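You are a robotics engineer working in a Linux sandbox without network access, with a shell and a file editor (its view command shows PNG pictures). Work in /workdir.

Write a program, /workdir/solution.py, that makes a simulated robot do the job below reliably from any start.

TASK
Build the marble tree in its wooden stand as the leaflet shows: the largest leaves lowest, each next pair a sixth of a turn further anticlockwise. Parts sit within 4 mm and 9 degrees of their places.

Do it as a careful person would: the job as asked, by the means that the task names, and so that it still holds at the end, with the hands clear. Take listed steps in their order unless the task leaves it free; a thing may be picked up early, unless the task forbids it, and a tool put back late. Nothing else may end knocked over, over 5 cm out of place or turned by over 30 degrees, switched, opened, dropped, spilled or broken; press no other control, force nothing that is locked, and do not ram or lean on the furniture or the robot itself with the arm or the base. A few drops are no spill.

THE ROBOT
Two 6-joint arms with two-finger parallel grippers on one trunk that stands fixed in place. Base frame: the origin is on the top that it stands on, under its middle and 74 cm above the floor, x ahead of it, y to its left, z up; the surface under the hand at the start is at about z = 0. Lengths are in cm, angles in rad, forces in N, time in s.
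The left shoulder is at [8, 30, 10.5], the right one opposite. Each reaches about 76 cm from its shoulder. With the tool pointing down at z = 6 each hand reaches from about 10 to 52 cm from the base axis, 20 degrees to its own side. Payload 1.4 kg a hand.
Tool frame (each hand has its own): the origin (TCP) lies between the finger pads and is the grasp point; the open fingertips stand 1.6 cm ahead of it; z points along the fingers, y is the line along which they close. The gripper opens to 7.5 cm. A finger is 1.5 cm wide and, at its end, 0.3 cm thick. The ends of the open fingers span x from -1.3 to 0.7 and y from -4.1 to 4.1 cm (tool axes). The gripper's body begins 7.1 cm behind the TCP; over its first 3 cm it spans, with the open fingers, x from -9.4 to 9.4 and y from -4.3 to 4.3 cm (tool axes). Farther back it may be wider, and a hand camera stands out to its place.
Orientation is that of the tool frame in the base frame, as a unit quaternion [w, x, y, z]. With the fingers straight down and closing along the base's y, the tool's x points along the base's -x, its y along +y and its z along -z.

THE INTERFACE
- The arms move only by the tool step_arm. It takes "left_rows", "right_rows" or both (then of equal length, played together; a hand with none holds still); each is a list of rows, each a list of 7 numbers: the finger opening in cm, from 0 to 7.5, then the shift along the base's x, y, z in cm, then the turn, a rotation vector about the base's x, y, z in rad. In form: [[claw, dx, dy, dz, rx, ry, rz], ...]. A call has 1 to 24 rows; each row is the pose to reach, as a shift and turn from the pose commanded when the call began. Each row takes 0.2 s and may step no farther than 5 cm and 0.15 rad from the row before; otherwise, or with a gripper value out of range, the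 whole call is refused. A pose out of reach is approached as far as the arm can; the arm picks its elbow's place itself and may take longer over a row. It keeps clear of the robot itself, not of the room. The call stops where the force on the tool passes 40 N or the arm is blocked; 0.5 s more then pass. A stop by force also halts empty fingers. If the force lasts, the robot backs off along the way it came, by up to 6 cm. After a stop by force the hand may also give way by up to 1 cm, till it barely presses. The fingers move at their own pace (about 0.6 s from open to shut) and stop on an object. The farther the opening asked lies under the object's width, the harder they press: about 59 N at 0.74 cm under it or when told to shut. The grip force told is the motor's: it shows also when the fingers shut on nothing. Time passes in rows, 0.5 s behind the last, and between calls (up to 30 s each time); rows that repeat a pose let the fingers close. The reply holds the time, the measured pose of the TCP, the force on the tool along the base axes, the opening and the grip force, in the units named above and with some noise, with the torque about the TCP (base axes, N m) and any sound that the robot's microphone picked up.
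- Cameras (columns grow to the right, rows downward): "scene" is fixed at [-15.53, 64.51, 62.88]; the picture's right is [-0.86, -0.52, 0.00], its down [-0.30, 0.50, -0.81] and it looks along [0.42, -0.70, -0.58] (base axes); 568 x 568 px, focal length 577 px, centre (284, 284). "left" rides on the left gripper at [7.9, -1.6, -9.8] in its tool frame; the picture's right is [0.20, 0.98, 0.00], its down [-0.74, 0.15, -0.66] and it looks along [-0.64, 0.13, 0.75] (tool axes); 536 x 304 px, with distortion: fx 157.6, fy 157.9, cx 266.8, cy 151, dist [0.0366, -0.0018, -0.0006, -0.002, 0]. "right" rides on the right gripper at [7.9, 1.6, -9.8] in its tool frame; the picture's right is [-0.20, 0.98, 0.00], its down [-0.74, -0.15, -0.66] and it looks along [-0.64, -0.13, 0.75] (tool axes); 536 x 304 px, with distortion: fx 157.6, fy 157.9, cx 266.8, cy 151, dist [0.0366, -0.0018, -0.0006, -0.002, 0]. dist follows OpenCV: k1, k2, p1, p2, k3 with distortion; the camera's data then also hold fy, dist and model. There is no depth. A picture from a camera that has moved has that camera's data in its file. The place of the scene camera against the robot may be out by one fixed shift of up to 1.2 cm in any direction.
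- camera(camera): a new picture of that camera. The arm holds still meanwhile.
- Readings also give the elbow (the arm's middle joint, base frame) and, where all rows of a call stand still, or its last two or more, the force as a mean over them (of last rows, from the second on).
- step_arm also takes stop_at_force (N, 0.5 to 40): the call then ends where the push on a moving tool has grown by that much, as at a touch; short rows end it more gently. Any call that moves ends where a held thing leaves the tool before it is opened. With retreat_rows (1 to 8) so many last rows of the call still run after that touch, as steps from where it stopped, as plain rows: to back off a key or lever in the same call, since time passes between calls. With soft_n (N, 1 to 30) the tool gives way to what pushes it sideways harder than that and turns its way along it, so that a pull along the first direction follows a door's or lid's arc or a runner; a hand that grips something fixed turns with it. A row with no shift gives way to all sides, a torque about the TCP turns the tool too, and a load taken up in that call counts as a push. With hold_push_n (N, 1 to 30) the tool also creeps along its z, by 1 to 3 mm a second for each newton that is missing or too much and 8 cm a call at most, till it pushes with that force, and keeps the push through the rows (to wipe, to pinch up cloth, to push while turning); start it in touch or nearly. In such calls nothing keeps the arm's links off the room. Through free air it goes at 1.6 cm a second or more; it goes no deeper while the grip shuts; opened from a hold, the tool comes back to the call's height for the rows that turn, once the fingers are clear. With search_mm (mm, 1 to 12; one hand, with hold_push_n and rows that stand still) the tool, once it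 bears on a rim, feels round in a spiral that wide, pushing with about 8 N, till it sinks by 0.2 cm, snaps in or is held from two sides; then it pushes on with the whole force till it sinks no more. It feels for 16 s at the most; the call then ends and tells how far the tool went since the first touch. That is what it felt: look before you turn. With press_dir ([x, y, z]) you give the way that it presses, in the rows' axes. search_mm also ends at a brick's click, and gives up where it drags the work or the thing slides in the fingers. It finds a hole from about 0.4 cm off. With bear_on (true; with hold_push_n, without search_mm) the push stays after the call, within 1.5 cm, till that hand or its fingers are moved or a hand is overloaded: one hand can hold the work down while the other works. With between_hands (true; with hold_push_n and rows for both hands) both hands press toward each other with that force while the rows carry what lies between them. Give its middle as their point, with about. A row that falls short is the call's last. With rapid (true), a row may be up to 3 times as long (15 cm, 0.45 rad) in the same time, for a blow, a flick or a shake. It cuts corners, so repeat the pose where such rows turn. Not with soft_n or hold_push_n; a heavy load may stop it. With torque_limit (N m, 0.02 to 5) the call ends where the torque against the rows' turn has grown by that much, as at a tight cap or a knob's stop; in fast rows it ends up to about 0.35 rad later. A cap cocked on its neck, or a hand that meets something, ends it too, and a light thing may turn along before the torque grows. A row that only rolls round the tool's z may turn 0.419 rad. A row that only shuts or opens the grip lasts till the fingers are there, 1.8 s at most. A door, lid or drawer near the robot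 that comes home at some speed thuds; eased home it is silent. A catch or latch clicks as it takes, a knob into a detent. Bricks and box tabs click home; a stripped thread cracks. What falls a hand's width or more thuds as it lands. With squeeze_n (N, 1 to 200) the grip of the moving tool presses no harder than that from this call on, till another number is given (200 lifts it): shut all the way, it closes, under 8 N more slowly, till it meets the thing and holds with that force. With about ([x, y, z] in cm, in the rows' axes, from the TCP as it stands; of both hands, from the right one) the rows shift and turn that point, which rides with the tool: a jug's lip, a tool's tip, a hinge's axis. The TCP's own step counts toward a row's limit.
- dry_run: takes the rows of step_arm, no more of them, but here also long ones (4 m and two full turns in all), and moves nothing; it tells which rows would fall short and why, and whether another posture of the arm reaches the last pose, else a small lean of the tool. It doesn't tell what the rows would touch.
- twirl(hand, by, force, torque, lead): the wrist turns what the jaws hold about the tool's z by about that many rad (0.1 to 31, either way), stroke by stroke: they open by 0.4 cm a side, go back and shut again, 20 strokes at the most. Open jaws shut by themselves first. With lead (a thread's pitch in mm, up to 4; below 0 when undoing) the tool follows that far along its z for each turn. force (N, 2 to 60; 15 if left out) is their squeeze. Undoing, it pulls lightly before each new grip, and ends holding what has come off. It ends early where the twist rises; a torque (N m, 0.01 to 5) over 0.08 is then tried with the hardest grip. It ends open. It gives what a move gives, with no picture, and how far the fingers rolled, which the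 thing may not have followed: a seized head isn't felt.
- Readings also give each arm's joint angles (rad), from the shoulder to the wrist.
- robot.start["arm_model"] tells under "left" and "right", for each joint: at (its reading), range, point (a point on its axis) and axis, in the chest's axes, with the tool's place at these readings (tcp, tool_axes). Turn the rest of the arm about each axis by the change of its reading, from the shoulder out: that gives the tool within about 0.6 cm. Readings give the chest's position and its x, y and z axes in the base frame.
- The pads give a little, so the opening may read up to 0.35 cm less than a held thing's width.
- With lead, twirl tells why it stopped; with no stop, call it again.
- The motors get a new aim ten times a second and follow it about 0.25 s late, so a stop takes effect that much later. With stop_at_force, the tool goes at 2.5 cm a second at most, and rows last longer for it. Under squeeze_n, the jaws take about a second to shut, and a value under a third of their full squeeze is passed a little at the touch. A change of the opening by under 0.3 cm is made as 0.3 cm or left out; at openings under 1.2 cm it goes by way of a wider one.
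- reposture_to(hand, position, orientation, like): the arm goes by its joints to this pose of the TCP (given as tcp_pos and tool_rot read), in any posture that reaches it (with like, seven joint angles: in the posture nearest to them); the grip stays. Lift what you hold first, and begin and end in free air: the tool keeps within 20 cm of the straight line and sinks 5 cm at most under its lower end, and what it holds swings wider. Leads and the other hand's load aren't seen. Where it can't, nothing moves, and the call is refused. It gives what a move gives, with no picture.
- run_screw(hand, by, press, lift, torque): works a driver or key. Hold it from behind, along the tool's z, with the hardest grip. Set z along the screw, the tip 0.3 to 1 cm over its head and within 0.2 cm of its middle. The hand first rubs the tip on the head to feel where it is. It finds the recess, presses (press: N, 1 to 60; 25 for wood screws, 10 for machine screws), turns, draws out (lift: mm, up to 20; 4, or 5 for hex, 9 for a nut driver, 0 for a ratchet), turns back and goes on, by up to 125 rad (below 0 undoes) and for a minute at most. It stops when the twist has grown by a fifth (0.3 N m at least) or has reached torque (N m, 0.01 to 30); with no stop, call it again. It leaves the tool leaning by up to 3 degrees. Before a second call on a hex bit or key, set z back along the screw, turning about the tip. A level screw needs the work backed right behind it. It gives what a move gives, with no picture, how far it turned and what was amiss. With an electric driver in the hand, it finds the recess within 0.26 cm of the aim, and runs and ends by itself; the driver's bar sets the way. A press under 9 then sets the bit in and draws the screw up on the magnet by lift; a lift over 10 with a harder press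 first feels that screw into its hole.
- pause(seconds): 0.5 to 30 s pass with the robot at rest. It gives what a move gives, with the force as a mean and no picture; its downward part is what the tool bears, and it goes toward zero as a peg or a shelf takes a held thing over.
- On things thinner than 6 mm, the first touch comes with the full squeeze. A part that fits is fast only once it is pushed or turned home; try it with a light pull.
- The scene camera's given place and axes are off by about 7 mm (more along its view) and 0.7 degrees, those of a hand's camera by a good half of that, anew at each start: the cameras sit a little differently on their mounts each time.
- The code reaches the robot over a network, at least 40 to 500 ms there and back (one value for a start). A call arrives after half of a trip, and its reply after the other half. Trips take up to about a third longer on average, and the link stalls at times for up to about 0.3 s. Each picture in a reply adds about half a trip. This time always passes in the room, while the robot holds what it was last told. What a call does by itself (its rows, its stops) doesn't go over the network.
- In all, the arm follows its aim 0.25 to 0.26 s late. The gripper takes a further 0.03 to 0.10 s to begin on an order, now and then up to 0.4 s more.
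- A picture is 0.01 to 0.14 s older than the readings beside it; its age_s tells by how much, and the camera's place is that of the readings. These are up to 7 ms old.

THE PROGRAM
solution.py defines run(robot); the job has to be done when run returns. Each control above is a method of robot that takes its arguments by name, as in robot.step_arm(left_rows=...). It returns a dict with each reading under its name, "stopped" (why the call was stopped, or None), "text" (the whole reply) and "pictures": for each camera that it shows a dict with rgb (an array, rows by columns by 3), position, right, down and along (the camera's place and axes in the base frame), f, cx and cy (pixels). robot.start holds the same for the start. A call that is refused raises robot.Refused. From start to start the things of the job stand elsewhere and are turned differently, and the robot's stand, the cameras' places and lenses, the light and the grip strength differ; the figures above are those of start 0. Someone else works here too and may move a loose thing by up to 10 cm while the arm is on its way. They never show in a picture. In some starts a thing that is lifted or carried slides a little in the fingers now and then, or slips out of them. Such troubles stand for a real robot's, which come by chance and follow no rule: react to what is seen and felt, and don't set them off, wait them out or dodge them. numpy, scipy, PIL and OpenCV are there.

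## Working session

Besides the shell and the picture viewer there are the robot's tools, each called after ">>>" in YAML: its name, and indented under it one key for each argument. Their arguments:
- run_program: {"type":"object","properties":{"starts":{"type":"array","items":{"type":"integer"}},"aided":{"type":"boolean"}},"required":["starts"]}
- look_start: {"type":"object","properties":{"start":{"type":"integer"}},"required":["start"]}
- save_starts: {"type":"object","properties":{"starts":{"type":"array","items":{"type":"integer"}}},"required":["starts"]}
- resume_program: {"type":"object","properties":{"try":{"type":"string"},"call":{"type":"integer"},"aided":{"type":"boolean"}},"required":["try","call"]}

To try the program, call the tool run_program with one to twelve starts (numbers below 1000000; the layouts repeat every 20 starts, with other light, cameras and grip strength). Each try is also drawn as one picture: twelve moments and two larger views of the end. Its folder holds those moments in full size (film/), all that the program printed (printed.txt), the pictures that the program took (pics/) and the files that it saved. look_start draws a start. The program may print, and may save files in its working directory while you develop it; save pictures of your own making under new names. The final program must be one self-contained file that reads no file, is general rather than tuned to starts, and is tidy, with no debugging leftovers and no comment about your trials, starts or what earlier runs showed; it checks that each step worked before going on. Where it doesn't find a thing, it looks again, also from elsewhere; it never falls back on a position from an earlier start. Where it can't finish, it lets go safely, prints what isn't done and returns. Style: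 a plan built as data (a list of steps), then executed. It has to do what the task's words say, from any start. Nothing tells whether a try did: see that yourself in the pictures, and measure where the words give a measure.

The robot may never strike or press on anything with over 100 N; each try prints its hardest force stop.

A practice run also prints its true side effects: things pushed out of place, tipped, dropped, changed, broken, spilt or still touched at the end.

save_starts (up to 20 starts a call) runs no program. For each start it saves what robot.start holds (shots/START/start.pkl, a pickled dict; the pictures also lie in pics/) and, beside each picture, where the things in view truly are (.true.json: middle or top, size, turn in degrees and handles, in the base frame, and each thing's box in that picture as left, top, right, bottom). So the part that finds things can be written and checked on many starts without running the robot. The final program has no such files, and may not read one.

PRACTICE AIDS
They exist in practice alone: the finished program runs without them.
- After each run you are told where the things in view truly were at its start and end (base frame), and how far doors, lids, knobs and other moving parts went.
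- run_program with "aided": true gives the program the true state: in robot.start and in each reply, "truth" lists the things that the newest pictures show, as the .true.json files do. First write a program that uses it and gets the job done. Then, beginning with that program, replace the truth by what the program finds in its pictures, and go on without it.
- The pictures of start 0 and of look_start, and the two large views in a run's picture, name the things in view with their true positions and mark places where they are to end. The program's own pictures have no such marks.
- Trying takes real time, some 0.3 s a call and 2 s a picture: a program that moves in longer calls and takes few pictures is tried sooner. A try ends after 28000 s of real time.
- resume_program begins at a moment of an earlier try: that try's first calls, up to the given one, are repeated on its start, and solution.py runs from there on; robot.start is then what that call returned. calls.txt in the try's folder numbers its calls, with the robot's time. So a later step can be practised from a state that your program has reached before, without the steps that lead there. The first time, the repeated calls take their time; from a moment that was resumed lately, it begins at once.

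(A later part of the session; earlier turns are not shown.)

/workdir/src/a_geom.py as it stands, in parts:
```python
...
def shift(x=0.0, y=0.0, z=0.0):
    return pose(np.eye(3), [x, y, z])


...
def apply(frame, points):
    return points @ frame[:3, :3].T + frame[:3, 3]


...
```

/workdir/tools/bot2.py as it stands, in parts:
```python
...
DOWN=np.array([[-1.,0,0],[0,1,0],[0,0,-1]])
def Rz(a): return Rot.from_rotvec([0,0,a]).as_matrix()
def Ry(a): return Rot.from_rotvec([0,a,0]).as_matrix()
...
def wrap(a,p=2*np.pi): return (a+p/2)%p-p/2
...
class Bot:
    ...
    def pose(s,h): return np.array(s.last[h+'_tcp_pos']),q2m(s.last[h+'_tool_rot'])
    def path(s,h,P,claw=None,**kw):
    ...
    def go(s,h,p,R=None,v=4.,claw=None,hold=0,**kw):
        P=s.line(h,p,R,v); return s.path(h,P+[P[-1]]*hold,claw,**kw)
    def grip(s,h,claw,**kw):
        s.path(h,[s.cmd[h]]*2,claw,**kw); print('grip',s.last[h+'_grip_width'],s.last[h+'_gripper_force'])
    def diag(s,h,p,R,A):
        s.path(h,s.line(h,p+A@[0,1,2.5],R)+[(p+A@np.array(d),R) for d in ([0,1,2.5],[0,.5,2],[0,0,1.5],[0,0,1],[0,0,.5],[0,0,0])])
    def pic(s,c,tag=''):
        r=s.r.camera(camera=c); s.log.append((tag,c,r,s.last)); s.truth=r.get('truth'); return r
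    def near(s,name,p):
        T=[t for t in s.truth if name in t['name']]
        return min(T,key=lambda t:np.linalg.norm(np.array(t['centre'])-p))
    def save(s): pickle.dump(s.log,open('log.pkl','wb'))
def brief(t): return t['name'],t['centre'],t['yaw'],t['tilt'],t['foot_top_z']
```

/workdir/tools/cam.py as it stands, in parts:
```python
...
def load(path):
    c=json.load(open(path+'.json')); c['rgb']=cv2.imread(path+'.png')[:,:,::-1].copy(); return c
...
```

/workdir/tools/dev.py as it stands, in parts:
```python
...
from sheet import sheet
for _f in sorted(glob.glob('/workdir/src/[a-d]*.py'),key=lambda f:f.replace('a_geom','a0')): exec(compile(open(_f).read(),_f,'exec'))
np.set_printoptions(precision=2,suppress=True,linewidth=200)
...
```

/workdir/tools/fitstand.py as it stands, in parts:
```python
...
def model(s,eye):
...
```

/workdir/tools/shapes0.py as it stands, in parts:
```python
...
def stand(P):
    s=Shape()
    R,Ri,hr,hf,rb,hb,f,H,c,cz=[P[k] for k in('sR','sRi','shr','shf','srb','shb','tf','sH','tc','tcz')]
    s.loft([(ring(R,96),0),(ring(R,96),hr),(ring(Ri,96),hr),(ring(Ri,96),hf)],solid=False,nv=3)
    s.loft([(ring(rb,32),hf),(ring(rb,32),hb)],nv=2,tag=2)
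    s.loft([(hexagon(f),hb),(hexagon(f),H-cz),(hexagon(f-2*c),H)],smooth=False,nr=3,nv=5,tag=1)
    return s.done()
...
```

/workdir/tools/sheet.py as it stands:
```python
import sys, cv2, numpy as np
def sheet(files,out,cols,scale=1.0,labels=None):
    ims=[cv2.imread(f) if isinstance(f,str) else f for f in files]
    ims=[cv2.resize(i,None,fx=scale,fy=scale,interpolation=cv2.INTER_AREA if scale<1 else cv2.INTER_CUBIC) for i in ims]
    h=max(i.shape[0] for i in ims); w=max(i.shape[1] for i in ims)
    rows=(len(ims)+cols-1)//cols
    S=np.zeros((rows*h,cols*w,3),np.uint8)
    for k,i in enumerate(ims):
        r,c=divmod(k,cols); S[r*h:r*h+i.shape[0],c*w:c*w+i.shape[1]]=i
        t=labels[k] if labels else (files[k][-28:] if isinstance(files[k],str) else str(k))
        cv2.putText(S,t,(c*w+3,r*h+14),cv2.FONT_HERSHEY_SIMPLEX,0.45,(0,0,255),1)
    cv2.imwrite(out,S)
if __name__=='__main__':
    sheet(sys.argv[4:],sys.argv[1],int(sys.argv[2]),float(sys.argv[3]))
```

```bash
cd /workdir
cat > tools/e4.py <<'E'
def run(robot):
    B=Bot(robot); h='right'; B.truth=robot.start['truth']
    try: test(B,h)
    finally: B.save()
def align(B,h,name,tgt,p,R,A,dyaw,off,gap=.4):
    for k in range(6):
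        B.diag(h,p,R,A); B.pic(h,'hover'); t=B.near(name,B.pose(h)[0]); s=B.near(*tgt)
        e=np.r_[np.array(s['centre'][:2])+(A@np.r_[off,0])[:2],s['foot_top_z'][1]+gap]-np.r_[t['centre'][:2],t['foot_top_z'][0]]
        dy=wrap((s['yaw']+dyaw-t['yaw'])*D,60*D)
        if np.abs(e[:2]).max()<0.07 and abs(e[2])<.2 and abs(dy)<1.5*D or k==5: break
        c=np.array(t['centre']); m=B.pose(h)[0]
        p=p+e*.9+(Rz(dy)-np.eye(3))@(m-c); R=Rz(dy)@R
    return p,R,np.array(t['centre'])-B.pose(h)[0]
def show(B,h,name,tgt,A,tag):
    B.pic(h,tag); t=B.near(name,B.pose(h)[0]); s=B.near(*tgt)
    print('  ',tag,'off',(A.T@(np.array(t['centre'])-s['centre']))[:2],'z',t['foot_top_z'][0],'dyaw',wrap(t['yaw']-s['yaw'],60),'tilt',t['tilt'],'F',A.T@B.last[h+'_force'],s['centre'],s['yaw'],s['tilt'])
    return t['foot_top_z'][0]-s['foot_top_z'][1]
def test(B,h):
    base=np.array([6,-30,0]); st=B.near('stand',base); S=np.array(st['centre']); bud=B.near('bud',S)
    t=B.near('trunk piece',np.array([30,-27,2])); c=np.array(t['centre'])
    az=np.arctan2(*(c-base)[1::-1]); az+=wrap((t['yaw']+30)*D-az,60*D)
    A=Rz(az); R=A@Ry(-25*D)@DOWN
    p=np.r_[c[:2],2.2+1.75]-A@[.5,0,0]
    B.go(h,p+[0,0,6],R,claw=4); B.go(h,p,v=1); B.grip(h,0); B.go(h,p+[0,0,6])
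    az2=np.arctan2(*(S-base)[1::-1]); R=Rz(61*D)@R; A=Rz(az2); name='trunk piece'; tgt=('stand',S)
    p=np.r_[S[:2],6.9]+[-.2,.8,0]; B.go(h,p+[0,0,3],R)
    turn=lambda q,a,arm,R:(q+(np.eye(3)-Rz(a*D))@arm,Rz(a*D)@R)
    for off,dy in (((0,0),0),((0,0),5),((0,0),-9),((.2,0),0),((0,.2),4),((-.2,0),-4),((0,-.3),0),((.3,0),0),((0,0),0)):
        print(off,dy)
        p,R,arm=align(B,h,name,tgt,p,R,A,dy,off)
        q=p-[0,0,1.2]; B.go(h,q,v=.3)
        if show(B,h,name,tgt,A,'down')>-.4:
            B.path(h,[turn(q,a,arm,R) for a in (4,8,4,-2,-8,-2,4,10,4,-3,-10,-3,0)])
            if show(B,h,name,tgt,A,'yaw wiggle')>-.4:
                B.path(h,[(lambda x:(x[0]+A@[r*np.cos(k*1.1),r*np.sin(k*1.1),0],x[1]))(turn(q,4*np.sin(k*1.9),arm,R)) for k,r in enumerate(np.r_[np.linspace(.3,.9,20),.5,.2,0])])
                show(B,h,name,tgt,A,'spiral')
        if off==(0,0) and dy==0:
            q=q-[0,0,.5]
            for a in (0,4,8,12,4,-4,-8,-12,-4,0): B.path(h,[turn(q,a,arm,R)]); show(B,h,name,tgt,A,'play %d'%a)
        last=q
        if len(B.log)>1 and off==(0,0) and dy==0 and 'seen' in dir(): break
        seen=1
        B.go(h,p+[0,0,1],v=1)
    B.grip(h,3); B.go(h,B.cmd[h][0]+[0,0,6]); B.pic(h,'up'); T=np.array(B.near(name,S)['centre']); print(brief(B.near(name,S)))
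    c=np.array(bud['centre']); az=np.arctan2(*(c-base)[1::-1]); Ab=Rz(az); R=Ab@Ry(-25*D)@DOWN
    p=np.r_[c[:2],1.0+1.75]-Ab@[.5,0,0]+[0,.3,0]
    B.go(h,p+[0,0,9],R,claw=5.5); B.go(h,p,v=1); B.grip(h,0); B.go(h,p+[0,0,9]); B.pic(h,'bud'); print(brief(B.near('bud',c)))
    R=Rz(az2-az)@R; p=np.r_[T[:2],5.3+3.2]; B.go(h,p+[0,0,3],R); name='bud'; tgt=('trunk piece',T)
    for dy in (0,29,15):
        print('bud',dy); p,R,arm=align(B,h,name,tgt,p,R,A,dy,(0,0)); B.go(h,p-[0,0,1.2],v=.3); show(B,h,name,tgt,A,'down'); B.go(h,p-[0,0,2.2],v=.3); show(B,h,name,tgt,A,'down'); B.go(h,p+[0,0,1],v=1)
    B.go(h,[26,0,24],Rz(az2)@Ry(-85*D)@DOWN); B.pic(h,'under'); B.pic('scene','under');B.pic('left','under')
E
cat tools/bot2.py tools/e4.py > solution.py
```

```text
(no output)
```

>>> run_program:
  starts: [0]
  aided: true

```text
start 0: the program ran to its end; ended at 294 s after 231 calls; force stops 1, the hardest at 40 N; side effects: none; picture: runs/010_start0/film.png
truly, at the start (base frame, cm): tree stand middle [28.9, -9.1, 1.4], turned -83.0 degrees; trunk piece middle [23.6, -27.4, 2.3], turned -86.0 degrees; purple leaf pair middle [30.8, 14.2, 1.0], turned -88.0 degrees; trunk piece middle [23.5, -33.6, 2.3], turned -105.0 degrees; blue leaf pair middle [22.2, 26.4, 1.0], turned -81.0 degrees; trunk piece middle [23.4, -39.8, 2.3], turned -69.0 degrees; green leaf pair middle [37.5, 28.2, 1.0], turned -90.0 degrees; trunk piece middle [29.8, -27.5, 2.3], turned -82.0 degrees; yellow leaf pair middle [38.7, 13.0, 1.0], turned -79.0 degrees; trunk piece middle [29.7, -33.7, 2.3], turned -97.0 degrees; orange leaf pair middle [23.3, 11.2, 1.0], turned -92.0 degrees; trunk piece middle [29.6, -39.9, 2.3], turned -74.0 degrees; red leaf pair middle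 [29.6, 29.4, 1.0], turned -77.0 degrees; pink bud middle [35.9, -33.8, 2.5], turned -81.0 degrees; marble tree leaflet middle [52.1, -26.2, 13.3], turned -90.0 degrees; trunk tray middle [29.7, -33.7, 0.5], turned -91.0 degrees
truly, at the end (base frame, cm): tree stand middle [23.8, -4.2, 1.4], turned -49.0 degrees; trunk piece middle [23.6, -27.4, 2.3], turned -86.0 degrees; purple leaf pair middle [26.2, 21.2, 1.0], turned -102.0 degrees; blue leaf pair middle [20.4, 34.9, 1.0], turned -95.0 degrees; green leaf pair middle [35.8, 33.4, 1.0], turned -104.0 degrees; trunk piece middle [24.1, -9.4, 2.4], turned -5.0 degrees; yellow leaf pair middle [33.5, 18.4, 1.0], turned -92.0 degrees; trunk piece middle [29.7, -33.7, 2.3], turned -97.0 degrees; orange leaf pair middle [18.3, 20.0, 1.0], turned -106.0 degrees; red leaf pair middle [28.4, 36.2, 1.0], turned -91.0 degrees; pink bud middle [35.9, -33.8, 2.5], turned -81.0 degrees; leaf tray middle [26.9, 27.7, 0.5], turned -100.0 degrees; trunk tray middle [29.7, -33.7, 0.5], turned -91.0 degrees; marble tree leaflet middle [53.6, -26.2, 13.3], turned -89.0 degrees
2  0.61  4.8 ] [30.0, -9.0, 1.4] -97.0 0
(-0.2, 0) -4
STOP stopped in row 7 (right hand): the held thing left the tool; the commanded pose is now the measured one
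   down off [-4.6  0. ] z 0.3 dyaw -15.0 tilt 108 F [2.4  0.11 0.9 ] [30.0, -9.0, 1.4] -97.0 0
(0, -0.3) 0
   down off [-4.6  0. ] z 0.3 dyaw -15.0 tilt 108 F [2.15 1.02 1.7 ] [30.0, -9.0, 1.4] -97.0 0
(0.3, 0) 0
   down off [-4.6  0. ] z 0.3 dyaw -15.0 tilt 108 F [1.97 0.23 0.8 ] [30.0, -9.0, 1.4] -97.0 0
(0, 0) 0
   down off [-4.6  0. ] z 0.3 dyaw -15.0 tilt 108 F [ 1.42 -0.08  0.5 ] [30.0, -9.0, 1.4] -97.0 0
   play 0 off [-4.6  0. ] z 0.3 dyaw -15.0 tilt 108 F [1.48 0.14 1.6 ] [30.0, -9.0, 1.4] -97.0 0
   play 4 off [-4.6  0. ] z 0.3 dyaw -15.0 tilt 108 F [ 1.35 -0.01 -0.3 ] [30.0, -9.0, 1.4] -97.0 0
   play 8 off [-4.6  0. ] z 0.3 dyaw -15.0 tilt 108 F [1.62 0.14 1.7 ] [30.0, -9.0, 1.4] -97.0 0
   play 12 off [-4.6  0. ] z 0.3 dyaw -15.0 tilt 108 F [2.18 0.31 0.8 ] [30.0, -9.0, 1.4] -97.0 0
   play 4 off [-4.6  0. ] z 0.3 dyaw -15.0 tilt 108 F [-2.37 -0.82 -1.2 ] [30.0, -9.0, 1.4] -97.0 0
   play -4 off [-4.6  0. ] z 0.3 dyaw -15.0 tilt 108 F [-2.69  0.02 -2.  ] [30.0, -9.0, 1.4] -97.0 0
   play -8 off [-4.6  0. ] z 0.3 dyaw -15.0 tilt 108 F [-2.81 -0.41 -0.8 ] [30.0, -9.0, 1.4] -97.0 0
   play -12 off [-4.6  0. ] z 0.3 dyaw -15.0 tilt 108 F [-2.91  0.22 -1.7 ] [30.0, -9.0, 1.4] -97.0 0
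   play -4 off [-4.6  0. ] z 0.3 dyaw -15.0 tilt 108 F [ 2.93 -0.64  1.7 ] [30.0, -9.0, 1.4] -97.0 0
   play 0 off [-4.6  0. ] z 0.3 dyaw -15.0 tilt 108 F [-1.77 -0.01 -1.2 ] [30.0, -9.0, 1.4] -97.0 0
grip 3.0 0.1
('trunk piece', [26.6, -12.1, 2.4], -52.0, 108, [0.3, 4.5])
STOP stopped in row 8 (right hand): the force on the tool passed its limit at 40 N (the readings are from after the stop); the commanded pose is now the measured one
grip 0.0 45.8
('pink bud', [35.9, -33.8, 2.5], -81.0, 0, [0.4, 4.5])
bud 0
   down off [ -7.73 -25.98] z 0.4 dyaw -15.0 tilt 0 F [-0.7  -0.17  0.7 ] [24.1, -9.4, 2.4] -6.0 108
   down off [ -7.73 -25.98] z 0.4 dyaw -15.0 tilt 0 F [0.04 0.64 6.2 ] [24.1, -9.4, 2.4] -6.0 108
bud 29
   down off [ -7.73 -25.98] z 0.4 dyaw -15.0 tilt 0 F [ 1.63 -0.14 -0.1 ] [24.1, -9.4, 2.4] -6.0 108
   down off [ -7.73 -25.98] z 0.4 dyaw -15.0 tilt 0 F [0.9 0.4 0.2] [24.1, -9.4, 2.4] -6.0 108
bud 15
   down off [ -7.73 -25.98] z 0.4 dyaw -15.0 tilt 0 F [-1.06  0.02 -0.1 ] [24.1, -9.4, 2.4] -6.0 108
   down off [ -7.73 -25.98] z 0.4 dyaw -15.0 tilt 0 F [-1.02 -0.83  0.7 ] [24.1, -9.4, 2.4] -6.0 108
```

```bash
cd /workdir; cat runs/010_start0/printed.txt | cut -c1-200 | head -48
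```

```text
grip 1.11 59.6
(0, 0) 0
   down off [0. 0.] z 2.5 dyaw 0.0 tilt 2 F [-0.81 -0.89  6.  ] [28.9, -9.1, 1.4] -83.0 0
   yaw wiggle off [-0.07 -0.07] z 1.8 dyaw 2.0 tilt 1 F [-0.38  0.48 -0.4 ] [29.3, -9.0, 1.4] -86.0 0
   play 0 off [-0.07 -0.07] z 1.8 dyaw 2.0 tilt 1 F [-0.15  0.28  3.2 ] [29.3, -9.0, 1.4] -86.0 0
   play 4 off [ 0.07 -0.07] z 1.8 dyaw 4.0 tilt 1 F [-0.93  0.31  3.2 ] [29.2, -9.1, 1.4] -86.0 0
   play 8 off [-0.07 -0.07] z 1.8 dyaw 5.0 tilt 1 F [-1.32  1.07  3.5 ] [29.2, -9.2, 1.4] -83.0 0
   play 12 off [-0.07 -0.07] z 1.8 dyaw 4.0 tilt 1 F [-2.07  0.4   2.1 ] [29.1, -9.4, 1.4] -79.0 0
   play 4 off [ 0.07 -0.07] z 1.6 dyaw -1.0 tilt 2 F [-0.34 -1.86  4.7 ] [29.1, -9.5, 1.4] -79.0 0
   play -4 off [-0.07 -0.07] z 1.6 dyaw -3.0 tilt 1 F [-0.51  1.96 -1.  ] [29.4, -9.0, 1.4] -84.0 0
   play -8 off [-0.07 -0.07] z 1.6 dyaw -4.0 tilt 1 F [ 1.98 -0.05  2.5 ] [29.7, -8.9, 1.4] -87.0 0
   play -12 off [0. 0.] z 1.6 dyaw -3.0 tilt 0 F [-1.12 -0.19  2.2 ] [29.9, -9.0, 1.4] -91.0 0
   play -4 off [0. 0.] z 1.6 dyaw 2.0 tilt 1 F [ 0.22 -0.06  2.3 ] [29.9, -9.0, 1.4] -91.0 0
   play 0 off [0. 0.] z 1.6 dyaw 3.0 tilt 1 F [-0.03  0.57  0.4 ] [29.8, -9.0, 1.4] -89.0 0
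(0, 0) 5
   down off [0. 0.] z 2.5 dyaw 5.0 tilt 2 F [-1.1  -0.62  6.7 ] [29.5, -9.2, 1.4] -88.0 0
   yaw wiggle off [0. 0.] z 1.8 dyaw 3.0 tilt 1 F [-1.43  0.22  0.9 ] [29.8, -9.2, 1.4] -87.0 0
(0, 0) -9
   down off [ 0.07 -0.07] z 2.6 dyaw -9.0 tilt 1 F [-0.66  0.47  7.6 ] [29.6, -9.4, 1.4] -86.0 0
   yaw wiggle off [0. 0.] z 1.9 dyaw 2.0 tilt 1 F [0.55 0.31 0.8 ] [30.0, -9.1, 1.4] -95.0 0
(0.2, 0) 0
   down off [ 0.07 -0.07] z 2.5 dyaw 0.0 tilt 2 F [-1.28  0.08  8.3 ] [29.9, -9.1, 1.4] -95.0 0
   yaw wiggle off [-0.07 -0.07] z 1.8 dyaw 1.0 tilt 1 F [-0.31  0.55  0.1 ] [30.1, -8.9, 1.4] -97.0 0
(0, 0.2) 4
   down off [0.28 0.15] z 2.7 dyaw 4.0 tilt 2 F [-0.58  0.4   9.1 ] [30.0, -9.0, 1.4] -97.0 0
   yaw wiggle off [0.57 0.03] z 2.7 dyaw 3.0 tilt 1 F [0.39 0.87 8.2 ] [30.0, -9.0, 1.4] -97.0 0
   spiral off [ 0.78 -0.04] z 2.7 dyaw 1.0 tilt 2 F [-0.52  0.61  4.8 ] [30.0, -9.0, 1.4] -97.0 0
(-0.2, 0) -4
STOP stopped in row 7 (right hand): the held thing left the tool; the commanded pose is now the measured one
   down off [-4.6  0. ] z 0.3 dyaw -15.0 tilt 108 F [2.4  0.11 0.9 ] [30.0, -9.0, 1.4] -97.0 0
(0, -0.3) 0
   down off [-4.6  0. ] z 0.3 dyaw -15.0 tilt 108 F [2.15 1.02 1.7 ] [30.0, -9.0, 1.4] -97.0 0
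(0.3, 0) 0
   down off [-4.6  0. ] z 0.3 dyaw -15.0 tilt 108 F [1.97 0.23 0.8 ] [30.0, -9.0, 1.4] -97.0 0
(0, 0) 0
   down off [-4.6  0. ] z 0.3 dyaw -15.0 tilt 108 F [ 1.42 -0.08  0.5 ] [30.0, -9.0, 1.4] -97.0 0
   play 0 off [-4.6  0. ] z 0.3 dyaw -15.0 tilt 108 F [1.48 0.14 1.6 ] [30.0, -9.0, 1.4] -97.0 0
   play 4 off [-4.6  0. ] z 0.3 dyaw -15.0 tilt 108 F [ 1.35 -0.01 -0.3 ] [30.0, -9.0, 1.4] -97.0 0
   play 8 off [-4.6  0. ] z 0.3 dyaw -15.0 tilt 108 F [1.62 0.14 1.7 ] [30.0, -9.0, 1.4] -97.0 0
   play 12 off [-4.6  0. ] z 0.3 dyaw -15.0 tilt 108 F [2.18 0.31 0.8 ] [30.0, -9.0, 1.4] -97.0 0
   play 4 off [-4.6  0. ] z 0.3 dyaw -15.0 tilt 108 F [-2.37 -0.82 -1.2 ] [30.0, -9.0, 1.4] -97.0 0
   play -4 off [-4.6  0. ] z 0.3 dyaw -15.0 tilt 108 F [-2.69  0.02 -2.  ] [30.0, -9.0, 1.4] -97.0 0
   play -8 off [-4.6  0. ] z 0.3 dyaw -15.0 tilt 108 F [-2.81 -0.41 -0.8 ] [30.0, -9.0, 1.4] -97.0 0
   play -12 off [-4.6  0. ] z 0.3 dyaw -15.0 tilt 108 F [-2.91  0.22 -1.7 ] [30.0, -9.0, 1.4] -97.0 0
   play -4 off [-4.6  0. ] z 0.3 dyaw -15.0 tilt 108 F [ 2.93 -0.64  1.7 ] [30.0, -9.0, 1.4] -97.0 0
   play 0 off [-4.6  0. ] z 0.3 dyaw -15.0 tilt 108 F [-1.77 -0.01 -1.2 ] [30.0, -9.0, 1.4] -97.0 0
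grip 3.0 0.1
('trunk piece', [26.6, -12.1, 2.4], -52.0, 108, [0.3, 4.5])
```

```bash
cd /workdir; cat > tools/v.py <<'E'
from dev import *
L=pickle.load(open('runs/010_start0/log.pkl','rb'))
ims=[]
for i,(tag,c,r,last) in enumerate(L[:60]):
    T=[t for t in r['truth'] if 'trunk piece' in t['name']]; m=np.array(last['right_tcp_pos'])
    t=min(T,key=lambda t:np.linalg.norm(np.array(t['centre'])-m)); s=[t for t in r['truth'] if 'stand' in t['name']][0]
    R=Rotation.from_quat(np.roll(last['right_tool_rot'],-1)).as_matrix()
    if i>=26 and i<48: print(i,tag,m,t['centre'],t['yaw'],t['tilt'],s['centre'],R.T@(np.array(t['centre'])-m),last['right_grip_width'],last['right_force'])
E
python tools/v.py
```

```text
26 yaw wiggle [29.69 -8.23  5.88] [30.0, -9.1, 3.8] -33.0 1 [30.0, -9.1, 1.4] [ 1.44 -0.7   1.62] 1.11 [0.2, 0.6, 0.8]
27 hover [29.36 -8.54  6.95] [29.6, -9.4, 4.9] -33.0 2 [29.9, -9.1, 1.4] [ 1.42 -0.65  1.6 ] 1.11 [0.3, 0.0, 1.9]
28 hover [29.7  -8.14  7.1 ] [30.0, -9.0, 5.0] -35.0 1 [29.9, -9.1, 1.4] [ 1.4  -0.71  1.67] 1.11 [-0.6, 0.3, 1.2]
29 down [29.73 -8.19  6.47] [30.0, -9.1, 4.4] -35.0 2 [29.9, -9.1, 1.4] [ 1.43 -0.73  1.62] 1.11 [-1.0, -0.8, 8.3]
30 yaw wiggle [29.82 -8.05  5.77] [30.1, -9.0, 3.7] -36.0 1 [30.1, -8.9, 1.4] [ 1.46 -0.76  1.6 ] 1.11 [-0.6, 0.2, 0.1]
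31 hover [29.83 -8.19  7.12] [30.1, -9.1, 5.1] -36.0 2 [30.0, -9.0, 1.4] [ 1.41 -0.73  1.57] 1.11 [0.3, -0.6, -0.2]
32 hover [29.48 -7.95  7.02] [29.7, -8.8, 4.9] -33.0 2 [30.0, -9.0, 1.4] [ 1.46 -0.62  1.66] 1.11 [-0.3, 0.0, 1.0]
33 hover [29.63 -7.99  7.14] [29.9, -8.9, 5.0] -33.0 2 [30.0, -9.0, 1.4] [ 1.49 -0.69  1.66] 1.11 [-0.1, 1.2, 0.1]
34 down [29.79 -7.84  6.58] [30.1, -8.7, 4.6] -33.0 2 [30.0, -9.0, 1.4] [ 1.39 -0.7   1.53] 1.11 [-0.7, -0.1, 9.1]
35 yaw wiggle [30.07 -7.73  6.6 ] [30.4, -8.6, 4.6] -34.0 1 [30.0, -9.0, 1.4] [ 1.41 -0.72  1.54] 1.11 [-0.3, 0.9, 8.2]
36 spiral [30.19 -7.59  6.64] [30.6, -8.5, 4.6] -36.0 2 [30.0, -9.0, 1.4] [ 1.42 -0.83  1.57] 1.11 [-0.8, 0.1, 4.8]
37 hover [29.6  -7.95  7.1 ] [29.8, -8.8, 5.0] -33.0 2 [30.0, -9.0, 1.4] [ 1.46 -0.6   1.64] 1.11 [-0.2, -0.5, 1.1]
38 hover [29.82 -8.2   7.15] [30.2, -9.1, 5.1] -41.0 1 [30.0, -9.0, 1.4] [ 1.3  -0.86  1.65] 1.11 [-0.2, 0.1, 0.0]
39 hover [29.57 -8.31  7.08] [26.6, -12.1, 2.4] -52.0 108 [30.0, -9.0, 1.4] [ 6.35 -0.09  2.17] 0.0 [-0.7, 0.0, 0.7]
40 hover [31.64 -5.2   9.64] [26.6, -12.1, 2.4] -52.0 108 [30.0, -9.0, 1.4] [10.75  1.22  2.89] 0.0 [-1.0, 0.8, 0.3]
41 hover [33.12 -1.64 12.07] [26.6, -12.1, 2.4] -52.0 108 [30.0, -9.0, 1.4] [14.9   3.21  3.64] 0.0 [0.4, 0.5, 0.7]
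42 hover [33.81  2.14 14.14] [26.6, -12.1, 2.4] -52.0 108 [30.0, -9.0, 1.4] [18.43  5.71  4.5 ] 0.0 [0.9, 0.7, -0.4]
43 down [33.9   2.08 12.77] [26.6, -12.1, 2.4] -52.0 108 [30.0, -9.0, 1.4] [17.81  5.78  3.34] 0.0 [1.7, 1.7, 0.9]
44 hover [33.9   2.06 14.1 ] [26.6, -12.1, 2.4] -52.0 108 [30.0, -9.0, 1.4] [18.36  5.8   4.44] 0.0 [0.9, 0.9, 0.7]
45 hover [33.15  6.04 16.26] [26.6, -12.1, 2.4] -52.0 108 [30.0, -9.0, 1.4] [21.15  9.13  5.78] 0.0 [1.5, 1.6, 0.7]
46 hover [33.64  8.28 18.79] [26.6, -12.1, 2.4] -52.0 108 [30.0, -9.0, 1.4] [23.42 12.45  5.5 ] 0.0 [-1.6, -2.8, -1.2]
47 hover [33.37  8.42 18.5 ] [26.6, -12.1, 2.4] -52.0 108 [30.0, -9.0, 1.4] [23.35 12.34  5.35] 0.0 [-0.6, -0.3, -1.2]
```

```bash
cd /workdir
cat > tools/v.py <<'E'
from dev import *
L=pickle.load(open('runs/006_start12/log.pkl','rb'))
ims=[]
for i in range(40,len(L)):
    tag,c,r,last=L[i]; print(i,tag,c,last[c+'_grip_width'],last['left_tcp_pos'],last['right_tcp_pos'])
L4=pickle.load(open('runs/004_start0/log.pkl','rb'))
print([(i,l[0],l[1]) for i,l in enumerate(L4)])
sheet([l[2]['pictures'][l[1]]['rgb'][:,:,::-1].copy() for l in L[40:]],'view/a.png',4,.55)
E
python tools/v.py
```

```text
40 fingers left 7.5 [35.27, 3.24, 9.61] [32.27, -9.33, 9.05]
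41 fingers7.5 left 7.5 [35.27, 3.25, 9.61] [32.27, -9.33, 9.04]
42 own7.5 right 7.5 [35.27, 3.25, 9.61] [32.27, -9.33, 9.04]
43 fingers4 left 7.5 [35.26, 3.25, 9.6] [32.26, -9.33, 9.03]
44 own4 right 4.0 [35.26, 3.25, 9.6] [32.26, -9.33, 9.03]
45 fingers2 left 7.5 [35.25, 3.24, 9.59] [32.25, -9.33, 9.02]
46 own2 right 2.0 [35.25, 3.24, 9.59] [32.25, -9.33, 9.02]
47 fingers0 left 7.5 [35.24, 3.24, 9.59] [32.24, -9.33, 9.02]
48 own0 right 0.0 [35.24, 3.24, 9.59] [32.24, -9.33, 9.02]
49 fingers left 7.5 [39.75, 1.2, 9.46] [32.28, -9.4, 8.98]
50 fingers7.5 left 7.5 [39.77, 1.22, 9.48] [32.27, -9.41, 8.97]
51 fingers4 left 7.5 [39.78, 1.22, 9.48] [32.27, -9.41, 8.96]
52 fingers2 left 7.5 [39.79, 1.22, 9.49] [32.26, -9.41, 8.95]
53 fingers0 left 7.5 [39.8, 1.22, 9.49] [32.27, -9.39, 8.9]
[(0, '', 'right'), (1, '', 'right'), (2, '', 'right'), (3, '', 'right'), (4, '', 'right'), (5, '', 'right'), (6, '', 'right'), (7, '', 'right'), (8, '', 'right'), (9, '', 'right'), (10, '', 'right'), (11, '', 'right'), (12, '', 'right'), (13, '', 'right'), (14, '', 'right'), (15, '', 'right'), (16, '', 'right'), (17, '', 'right'), (18, '', 'right'), (19, '', 'right')]
```

View /workdir/view/a.png

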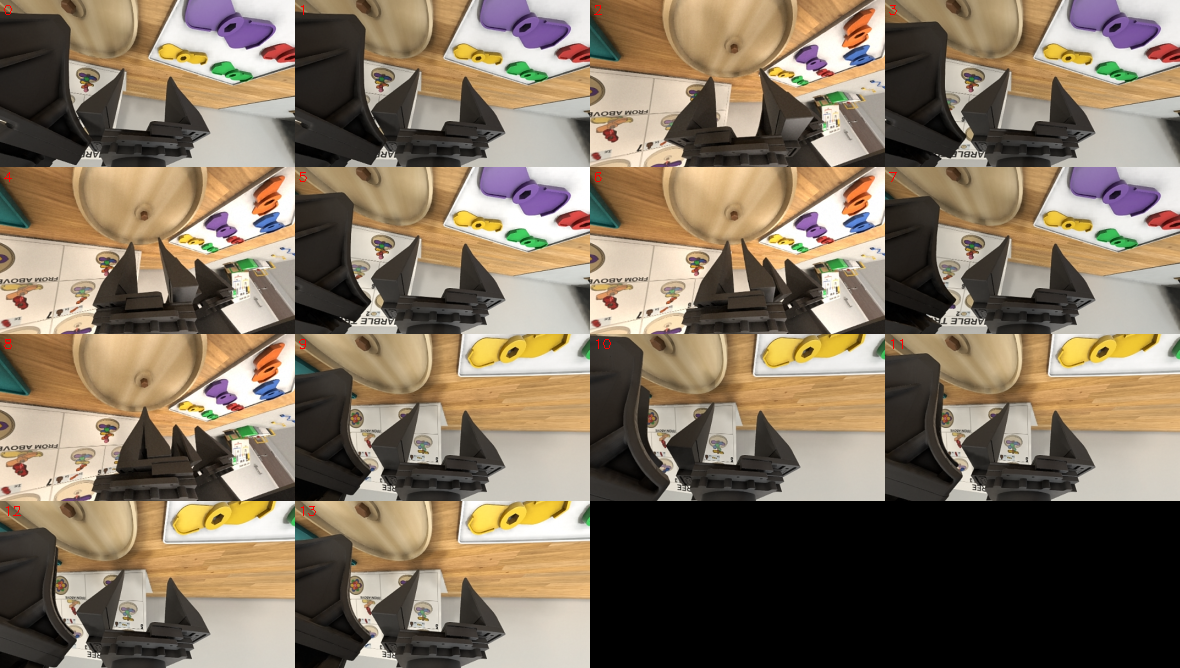

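```bash
cd /workdir; cat > src/e_kin.py <<'E'


# ---------------------------------------------------------------- the arms' kinematics

def about(axis, angle):
    out, i, j = np.eye(4), (axis + 1) % 3, (axis + 2) % 3
    out[i, i] = out[j, j] = np.cos(angle)
    out[j, i], out[i, j] = np.sin(angle), -np.sin(angle)
    return out


def aimed(position, heading, tilt):
    """The tool pointing down, then tilted forward, and facing that way."""
    return shift(*position) @ about(2, heading) @ about(1, np.pi - tilt)


class Kinematics:
    """A turning base, three pitch joints, a sideways wrist joint and a roll joint."""
    AXES = (2, 1, 1, 1, 0, 2)

    def __init__(self, model, chest):
        joints = [0, 1, 3, 4, 5, 6]
        readings, points = np.array(model["at"])[joints], np.array(model["point"])[joints] + chest
        self.low, self.high = np.array(model["range"])[joints].T
        self.base = points[0] * [1, 1, 0]
        shoulder, elbow, wrist = apply(about(2, -readings[0]), points[1:4] - self.base)
        upper, fore, axes = elbow - shoulder, wrist - elbow, np.array(model["tool_axes"]).T
        bend = np.arctan2(fore[0], fore[2]) - readings[1:3].sum()
        drop = (points[4] - points[3]) @ np.cross(model["axis"][5], model["axis"][4])
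        self.zeros = np.array([0, 0, bend, -bend, -np.pi / 2, 0])
        self.links = [self.base, shoulder * [1, 0, 1], np.linalg.norm(upper) * UP, np.linalg.norm(fore) * UP,
                      drop * UP, np.zeros(3)]
        self.tool = np.zeros(3)
        self.tool = (model["tcp"] + chest - self.chain(readings)[-1][:3, 3]) @ axes

    def chain(self, angles):
        """The frames of the six joints and of the tool."""
        frames = [np.eye(4)]
        for link, axis, angle in zip(self.links, self.AXES, angles + self.zeros):
            frames.append(frames[-1] @ shift(*link) @ about(axis, angle))
        return frames[1:] + [frames[-1] @ shift(*self.tool)]

    def angles(self, tool):
        """The joint angles for a pose of the tool, elbow up; None if it is too far."""
        wrist = apply(tool, -self.tool) - self.base
        turn = np.arctan2(wrist[1], wrist[0])
        m = about(2, -turn) @ tool
        pitch = np.arctan2(m[0, 2], m[2, 2]) % (2 * np.pi)
        upper, fore, drop = (link[2] for link in self.links[2:5])
        out = np.hypot(*wrist[:2]) - self.links[1][0] - drop * np.sin(pitch)
        height = wrist[2] - self.links[1][2] - drop * np.cos(pitch)
        cosine = (out ** 2 + height ** 2 - upper ** 2 - fore ** 2) / (2 * upper * fore)
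        if abs(cosine) >= 1:
            return None
        elbow = np.arccos(cosine)
        shoulder = np.arctan2(out, height) - np.arctan2(fore * np.sin(elbow), upper + fore * cosine)
        return np.array([turn, shoulder, elbow, pitch - shoulder - elbow,
                         -np.arcsin(np.clip(m[1, 2], -1, 1)), np.arctan2(m[1, 0], m[1, 1])]) - self.zeros

    def margin(self, tool):
        """How far the joints stay from their limits, and the elbow from being straight."""
        angles = self.angles(tool)
        if angles is None:
            return -1.0
        return min((angles - self.low).min(), (self.high - angles).min(), angles[2] + self.zeros[2] - 0.35)

    def twists(self, angles):
        """How each joint moves and turns the tool, in the tool's axes."""
        *joints, tool = self.chain(angles)
        axes = np.array([frame[:3, axis] for frame, axis in zip(joints, self.AXES)])
        levers = np.array([tool[:3, 3] - frame[:3, 3] for frame in joints])
        return np.c_[np.cross(axes, levers) @ tool[:3, :3], axes @ tool[:3, :3]].T
E
sed -i "s#src/\[a-d\]\*.py#src/[a-e]*.py#" tools/dev.py
cat > tools/v.py <<'E'
from dev import *
s=pickle.load(open('shots/5/start.pkl','rb'))
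L=pickle.load(open('runs/006_start12/log.pkl','rb'))
for h in ('left','right'):
    K=Kinematics(s['arm_model'][h],np.array(s['chest position'])); print(K.links,K.tool,K.zeros)
    for l in L[::9]:
        r=l[3]; T=pose(Rotation.from_quat(np.roll(r[h+'_tool_rot'],-1)).as_matrix(),r[h+'_tcp_pos']); q=np.delete(r[h+'_joint angles'],2)
        print((K.angles(T)-q)*1000,K.chain(K.angles(T))[-1][:3,3]-T[:3,3])
for tilt in (0,15,25,30,35):
  for off in (0,30,60,90):
    row=[]
    for r in (12,16,20,25,30,35,40,45,50,55,60):
        zs=[z for z in np.arange(2,40) if K.margin(aimed(K.base+[r,0,z],off*DEG,tilt*DEG))>.08]
        row.append(f'{r}:{min(zs)}-{max(zs)}' if zs else f'{r}:--')
    print(tilt,off,' '.join(row))
E
python tools/v.py
```

```text
[array([ 6.01, 29.99,  0.  ]), array([ 2. , -0. , 10.5]), array([ 0. ,  0. , 26.4]), array([ 0.  ,  0.  , 25.22]), array([-0.  , -0.  , -7.41]), array([0., 0., 0.])] [ 4.4  -0.52 31.44] [ 0.    0.   -0.24  0.24 -1.57  0.  ]
[-914.22   -8.45   11.68   -3.43   17.89 -909.26] [ 0. -0.  0.]
[-287.53   -3.41    2.59    0.49 -105.86 -255.34] [ 0.  0. -0.]
[-329.62   -3.78    3.57    0.84  -97.27 -290.06] [-0.  0.  0.]
[-1411.29   -12.61    22.46     9.4   -403.53 -1402.98] [ 0. -0.  0.]
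[-1411.54   -11.39    23.11     7.73  -406.82 -1400.18] [-0.  0.  0.]
[-1638.72   -10.25    33.29     0.7   -520.93 -1561.42] [ 0.  0. -0.]
[array([  6.01, -30.01,   0.  ]), array([ 2. ,  0. , 10.5]), array([ 0.  ,  0.  , 26.41]), array([ 0.  ,  0.  , 25.23]), array([0.  , 0.  , 7.41]), array([0., 0., 0.])] [ 4.4  -0.   16.62] [ 0.    0.   -0.24  0.24 -1.57  0.  ]
[ 0.98 -2.31  3.03 -1.18  0.67 -1.06] [0. 0. 0.]
[-0.02 -0.28  2.58 -0.77  0.67 -1.06] [0. 0. 0.]
[ 0.72 -0.28  2.59 -0.77 -1.33 -1.32] [ 0.  0. -0.]
[ 0.66 -1.39  0.51  0.08 -0.8   1.32] [-0.  0.  0.]
[ 0.11  0.08 -1.27  1.05  0.92 -0.69] [0. 0. 0.]
[ 1.   -0.16  0.54  1.2   2.07  0.63] [-0. -0.  0.]
0 0 12:2-13 16:2-15 20:2-15 25:2-15 30:2-14 35:2-12 40:2-9 45:2-3 50:-- 55:-- 60:--
0 30 12:2-13 16:2-15 20:2-15 25:2-15 30:2-15 35:2-13 40:2-9 45:2-4 50:-- 55:-- 60:--
0 60 12:2-12 16:2-14 20:2-15 25:2-16 30:2-15 35:2-13 40:2-11 45:2-6 50:-- 55:-- 60:--
0 90 12:2-11 16:2-13 20:2-15 25:2-15 30:2-15 35:2-14 40:2-12 45:2-8 50:-- 55:-- 60:--
15 0 12:2-17 16:2-19 20:2-21 25:2-21 30:2-21 35:2-20 40:2-18 45:2-15 50:2-6 55:-- 60:--
15 30 12:2-16 16:2-18 20:2-20 25:2-21 30:2-21 35:2-20 40:2-18 45:2-14 50:2-6 55:-- 60:--
15 60 12:2-13 16:2-16 20:2-17 25:2-18 30:2-18 35:2-17 40:2-15 45:2-12 50:2-4 55:-- 60:--
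15 90 12:2-10 16:2-13 20:2-14 25:2-15 30:2-15 35:2-14 40:2-12 45:2-8 50:-- 55:-- 60:--
25 0 12:2-20 16:2-22 20:2-24 25:2-26 30:2-26 35:2-26 40:2-24 45:2-21 50:2-15 55:2-5 60:--
25 30 12:2-17 16:2-21 20:2-23 25:2-24 30:2-25 35:2-24 40:2-22 45:2-20 50:2-13 55:2-3 60:--
25 60 12:2-13 16:2-16 20:2-18 25:2-20 30:2-20 35:2-19 40:2-18 45:2-15 50:2-9 55:-- 60:--
25 90 12:2-8 16:2-11 20:2-13 25:2-14 30:2-14 35:2-13 40:2-11 45:2-7 50:-- 55:-- 60:--
30 0 12:2-21 16:2-24 20:2-27 25:2-28 30:2-29 35:2-28 40:2-27 45:2-24 50:2-18 55:2-10 60:--
30 30 12:2-18 16:2-22 20:2-24 25:2-26 30:2-27 35:2-26 40:2-25 45:2-22 50:2-16 55:2-8 60:--
30 60 12:2-12 16:2-16 20:2-18 25:2-20 30:2-21 35:2-21 40:2-19 45:2-16 50:2-11 55:-- 60:--
30 90 12:-- 16:2-10 20:2-12 25:2-13 30:2-13 35:2-12 40:2-10 45:2-7 50:-- 55:-- 60:--
35 0 12:2-23 16:2-27 20:2-29 25:2-30 30:2-31 35:2-31 40:2-30 45:2-26 50:2-21 55:2-14 60:2-4
35 30 12:2-18 16:2-23 20:2-26 25:2-28 30:2-29 35:2-29 40:2-27 45:2-24 50:2-19 55:2-12 60:--
35 60 12:2-10 16:2-15 20:2-18 25:2-21 30:2-22 35:2-22 40:2-21 45:2-18 50:2-13 55:2-2 60:--
35 90 12:-- 16:-- 20:2-11 25:2-12 30:2-12 35:2-11 40:2-9 45:2-6 50:-- 55:-- 60:--
```

```bash
cd /workdir; python - <<'E'
import pickle
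for k in (0,5):
    s=pickle.load(open(f'shots/{k}/start.pkl','rb'))
    for h in ('left','right'): m=s['arm_model'][h]; print(k,h,m['at'],m['axis'],m['range'] if k==0 else '')
E
```

```text
0 left [0.00873, 0.43005, 0.0, 1.33169, 1.38981, 1.56364, 0.00977] [[0.0, 0.0, -1.0], [0.0087, 1.0, 0.0], [0.0, 0.0, 0.0], [0.0087, 1.0, 0.0], [0.0087, 1.0, 0.0], [0.9999, -0.0087, -0.01], [0.0101, 0.007, 0.9999]] [[-2.58309, 3.01942], [-1.53589, 2.05949], [0.0, 0.0], [0.03491, 3.05433], [-1.53589, 1.53589], [0.03491, 3.10669], [-2.05949, 2.05949]]
0 right [0.00977, 0.44541, 0.0, 1.28683, 1.42524, 1.56224, 0.00646] [[0.0, 0.0, 1.0], [-0.0098, 1.0, 0.0], [0.0, 0.0, 0.0], [-0.0098, 1.0, 0.0], [-0.0098, 1.0, 0.0], [-0.9998, -0.0098, 0.0158], [-0.0159, 0.0083, -0.9998]] [[-2.58309, 3.01942], [-1.53589, 2.05949], [0.0, 0.0], [0.03491, 3.05433], [-1.53589, 1.53589], [0.03491, 3.10669], [-2.05949, 2.05949]]
5 left [0.00768, 0.43354, 0.0, 1.31371, 1.40569, 1.56608, 0.0103] [[0.0, 0.0, -1.0], [0.0077, 1.0, 0.0], [0.0, 0.0, 0.0], [0.0077, 1.0, 0.0], [0.0077, 1.0, 0.0], [0.9999, -0.0077, -0.0114], [0.0114, 0.0047, 0.9999]] 
5 right [-0.92345, 0.05358, 0.0, 1.77587, 1.30516, 1.57621, -0.92049] [[0.0, 0.0, 1.0], [0.7977, 0.6031, 0.0], [0.0, 0.0, 0.0], [0.7977, 0.6031, 0.0], [0.7977, 0.6031, 0.0], [-0.6031, 0.7977, -0.0069], [-0.0002, -0.0088, -1.0]] 
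```

```bash
cd /workdir; python - <<'E'
s=open('src/e_kin.py').read()
s=s.replace('''        readings, points = np.array(model["at"])[joints], np.array(model["point"])[joints] + chest
        self.low, self.high = np.array(model["range"])[joints].T
''','''        points, mirror = np.array(model["point"])[joints] + chest, np.sign(model["axis"][0][2])
        signs, middles = np.array([mirror, 1, 1, 1, mirror, mirror]), np.array([0, 0, 0, 0, np.pi / 2, 0])
        readings = signs * (np.array(model["at"])[joints] - middles)
        self.low, self.high = np.sort(signs * (np.array(model["range"])[joints].T - middles), axis=0)
''').replace("[0, 0, bend, -bend, -np.pi / 2, 0]","[0, 0, bend, -bend, 0, 0]")
open('src/e_kin.py','w').write(s)
E
python tools/v.py | head -4
cat > tools/e5.py <<'E'
def run(robot):
    B=Bot(robot)
    B.go('right',[30,-30,16],Ry(-25*D)@DOWN); B.go('left',[28,30,16],Ry(-25*D)@DOWN)
    B.go('right',[31,-8,14],Rz(15*D)@Ry(-25*D)@DOWN,claw=1.2)
    for p,az,t in (([27,4,12],-75,60),([26,8,14],-75,45),([24,12,16],-65,50)):
        B.go('left',p,Rz(az*D)@Ry(-t*D)@DOWN); B.pic('left','side'); B.pic('right','own')
    B.go('right',[31,-8,14],Rz(-25*D)@Ry(-25*D)@DOWN,claw=7.5); B.pic('left','side'); B.pic('scene','side')
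    B.go('right',[31,-8,14],Rz(90*D)@Ry(-25*D)@DOWN,claw=7.5); B.pic('left','front'); B.pic('scene','side')
    B.save()
E
cat tools/bot2.py tools/e5.py > solution.py
```

```text
[array([ 6.01, 29.99,  0.  ]), array([ 2. , -0. , 10.5]), array([ 0. ,  0. , 26.4]), array([ 0.  ,  0.  , 25.22]), array([-0.  , -0.  , -7.41]), array([0., 0., 0.])] [ 4.4   0.07 31.44] [ 0.    0.   -0.24  0.24  0.    0.  ]
[ -928.83     1.14    -1.9      0.42 -1553.04  -923.87] [ 0.  0. -0.]
[ -312.37    -0.25    -0.47     1.76 -1686.95  -277.99] [ 0. -0. -0.]
[ -377.76     0.43     1.8      1.05 -1683.7   -335.67] [ 0. -0.  0.]
```

>>> run_program:
  starts: [12]
  aided: true

```text
start 12: the program ran to its end; ended at 17 s after 18 calls; force stops 0; side effects: none; picture: runs/011_start12/film.png
truly, at the start (base frame, cm): tree stand middle [32.0, -9.6, 1.4], turned -179.0 degrees; trunk piece middle [27.2, -30.0, 2.3], turned -88.0 degrees; purple leaf pair middle [29.4, 13.5, 1.0], turned -101.0 degrees; trunk piece middle [26.8, -36.1, 2.3], turned -107.0 degrees; blue leaf pair middle [23.6, 27.3, 1.0], turned -94.0 degrees; trunk piece middle [26.5, -42.3, 2.3], turned -71.0 degrees; green leaf pair middle [38.9, 25.6, 1.0], turned -103.0 degrees; trunk piece middle [33.3, -30.3, 2.3], turned -84.0 degrees; yellow leaf pair middle [36.7, 10.6, 1.0], turned -92.0 degrees; trunk piece middle [33.0, -36.5, 2.3], turned -99.0 degrees; orange leaf pair middle [21.4, 12.2, 1.0], turned -105.0 degrees; trunk piece middle [32.7, -42.7, 2.3], turned -76.0 degrees; red leaf pair middle [31.6, 28.5, 1.0], turned -90.0 degrees; pink bud middle [39.2, -36.8, 2.5], turned -83.0 degrees; trunk tray middle [33.0, -36.5, 0.5], turned -93.0 degrees; marble tree leaflet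 middle [57.3, -23.9, 13.3], turned -92.0 degrees
truly, at the end (base frame, cm): tree stand middle [32.0, -9.6, 1.4], turned -179.0 degrees; trunk piece middle [27.2, -30.0, 2.3], turned -88.0 degrees; purple leaf pair middle [29.4, 13.5, 1.0], turned -101.0 degrees; trunk piece middle [26.8, -36.1, 2.3], turned -107.0 degrees; blue leaf pair middle [23.6, 27.3, 1.0], turned -94.0 degrees; trunk piece middle [26.5, -42.3, 2.3], turned -71.0 degrees; green leaf pair middle [38.9, 25.6, 1.0], turned -103.0 degrees; trunk piece middle [33.3, -30.3, 2.3], turned -84.0 degrees; yellow leaf pair middle [36.7, 10.6, 1.0], turned -92.0 degrees; trunk piece middle [33.0, -36.5, 2.3], turned -99.0 degrees; orange leaf pair middle [21.4, 12.2, 1.0], turned -105.0 degrees; trunk piece middle [32.7, -42.7, 2.3], turned -76.0 degrees; red leaf pair middle [31.6, 28.5, 1.0], turned -90.0 degrees; pink bud middle [39.2, -36.8, 2.5], turned -83.0 degrees; leaf tray middle [30.3, 19.5, 0.5], turned -98.0 degrees; marble tree leaflet middle [57.3, -23.9, 13.3], turned -92.0 degrees
```

```bash
cd /workdir; cat > tools/v.py <<'E'
from dev import *
L=pickle.load(open('runs/011_start12/log.pkl','rb'))
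ims=[]
for i in (0,2,4,6,8):
    tag,c,r,last=L[i]; p=r['pictures'][c]; ims.append((255*(p['rgb'][::-1,::-1,::-1]/255.)**.6).astype(np.uint8))
p=L[7][2]['pictures']['scene']['rgb']; ims.append((255*(p[:304,:536,::-1]/255.)**.6).astype(np.uint8))
sheet(ims,'view/a.png',2,1.1)
E
python tools/v.py
```

```text
(no output)
```

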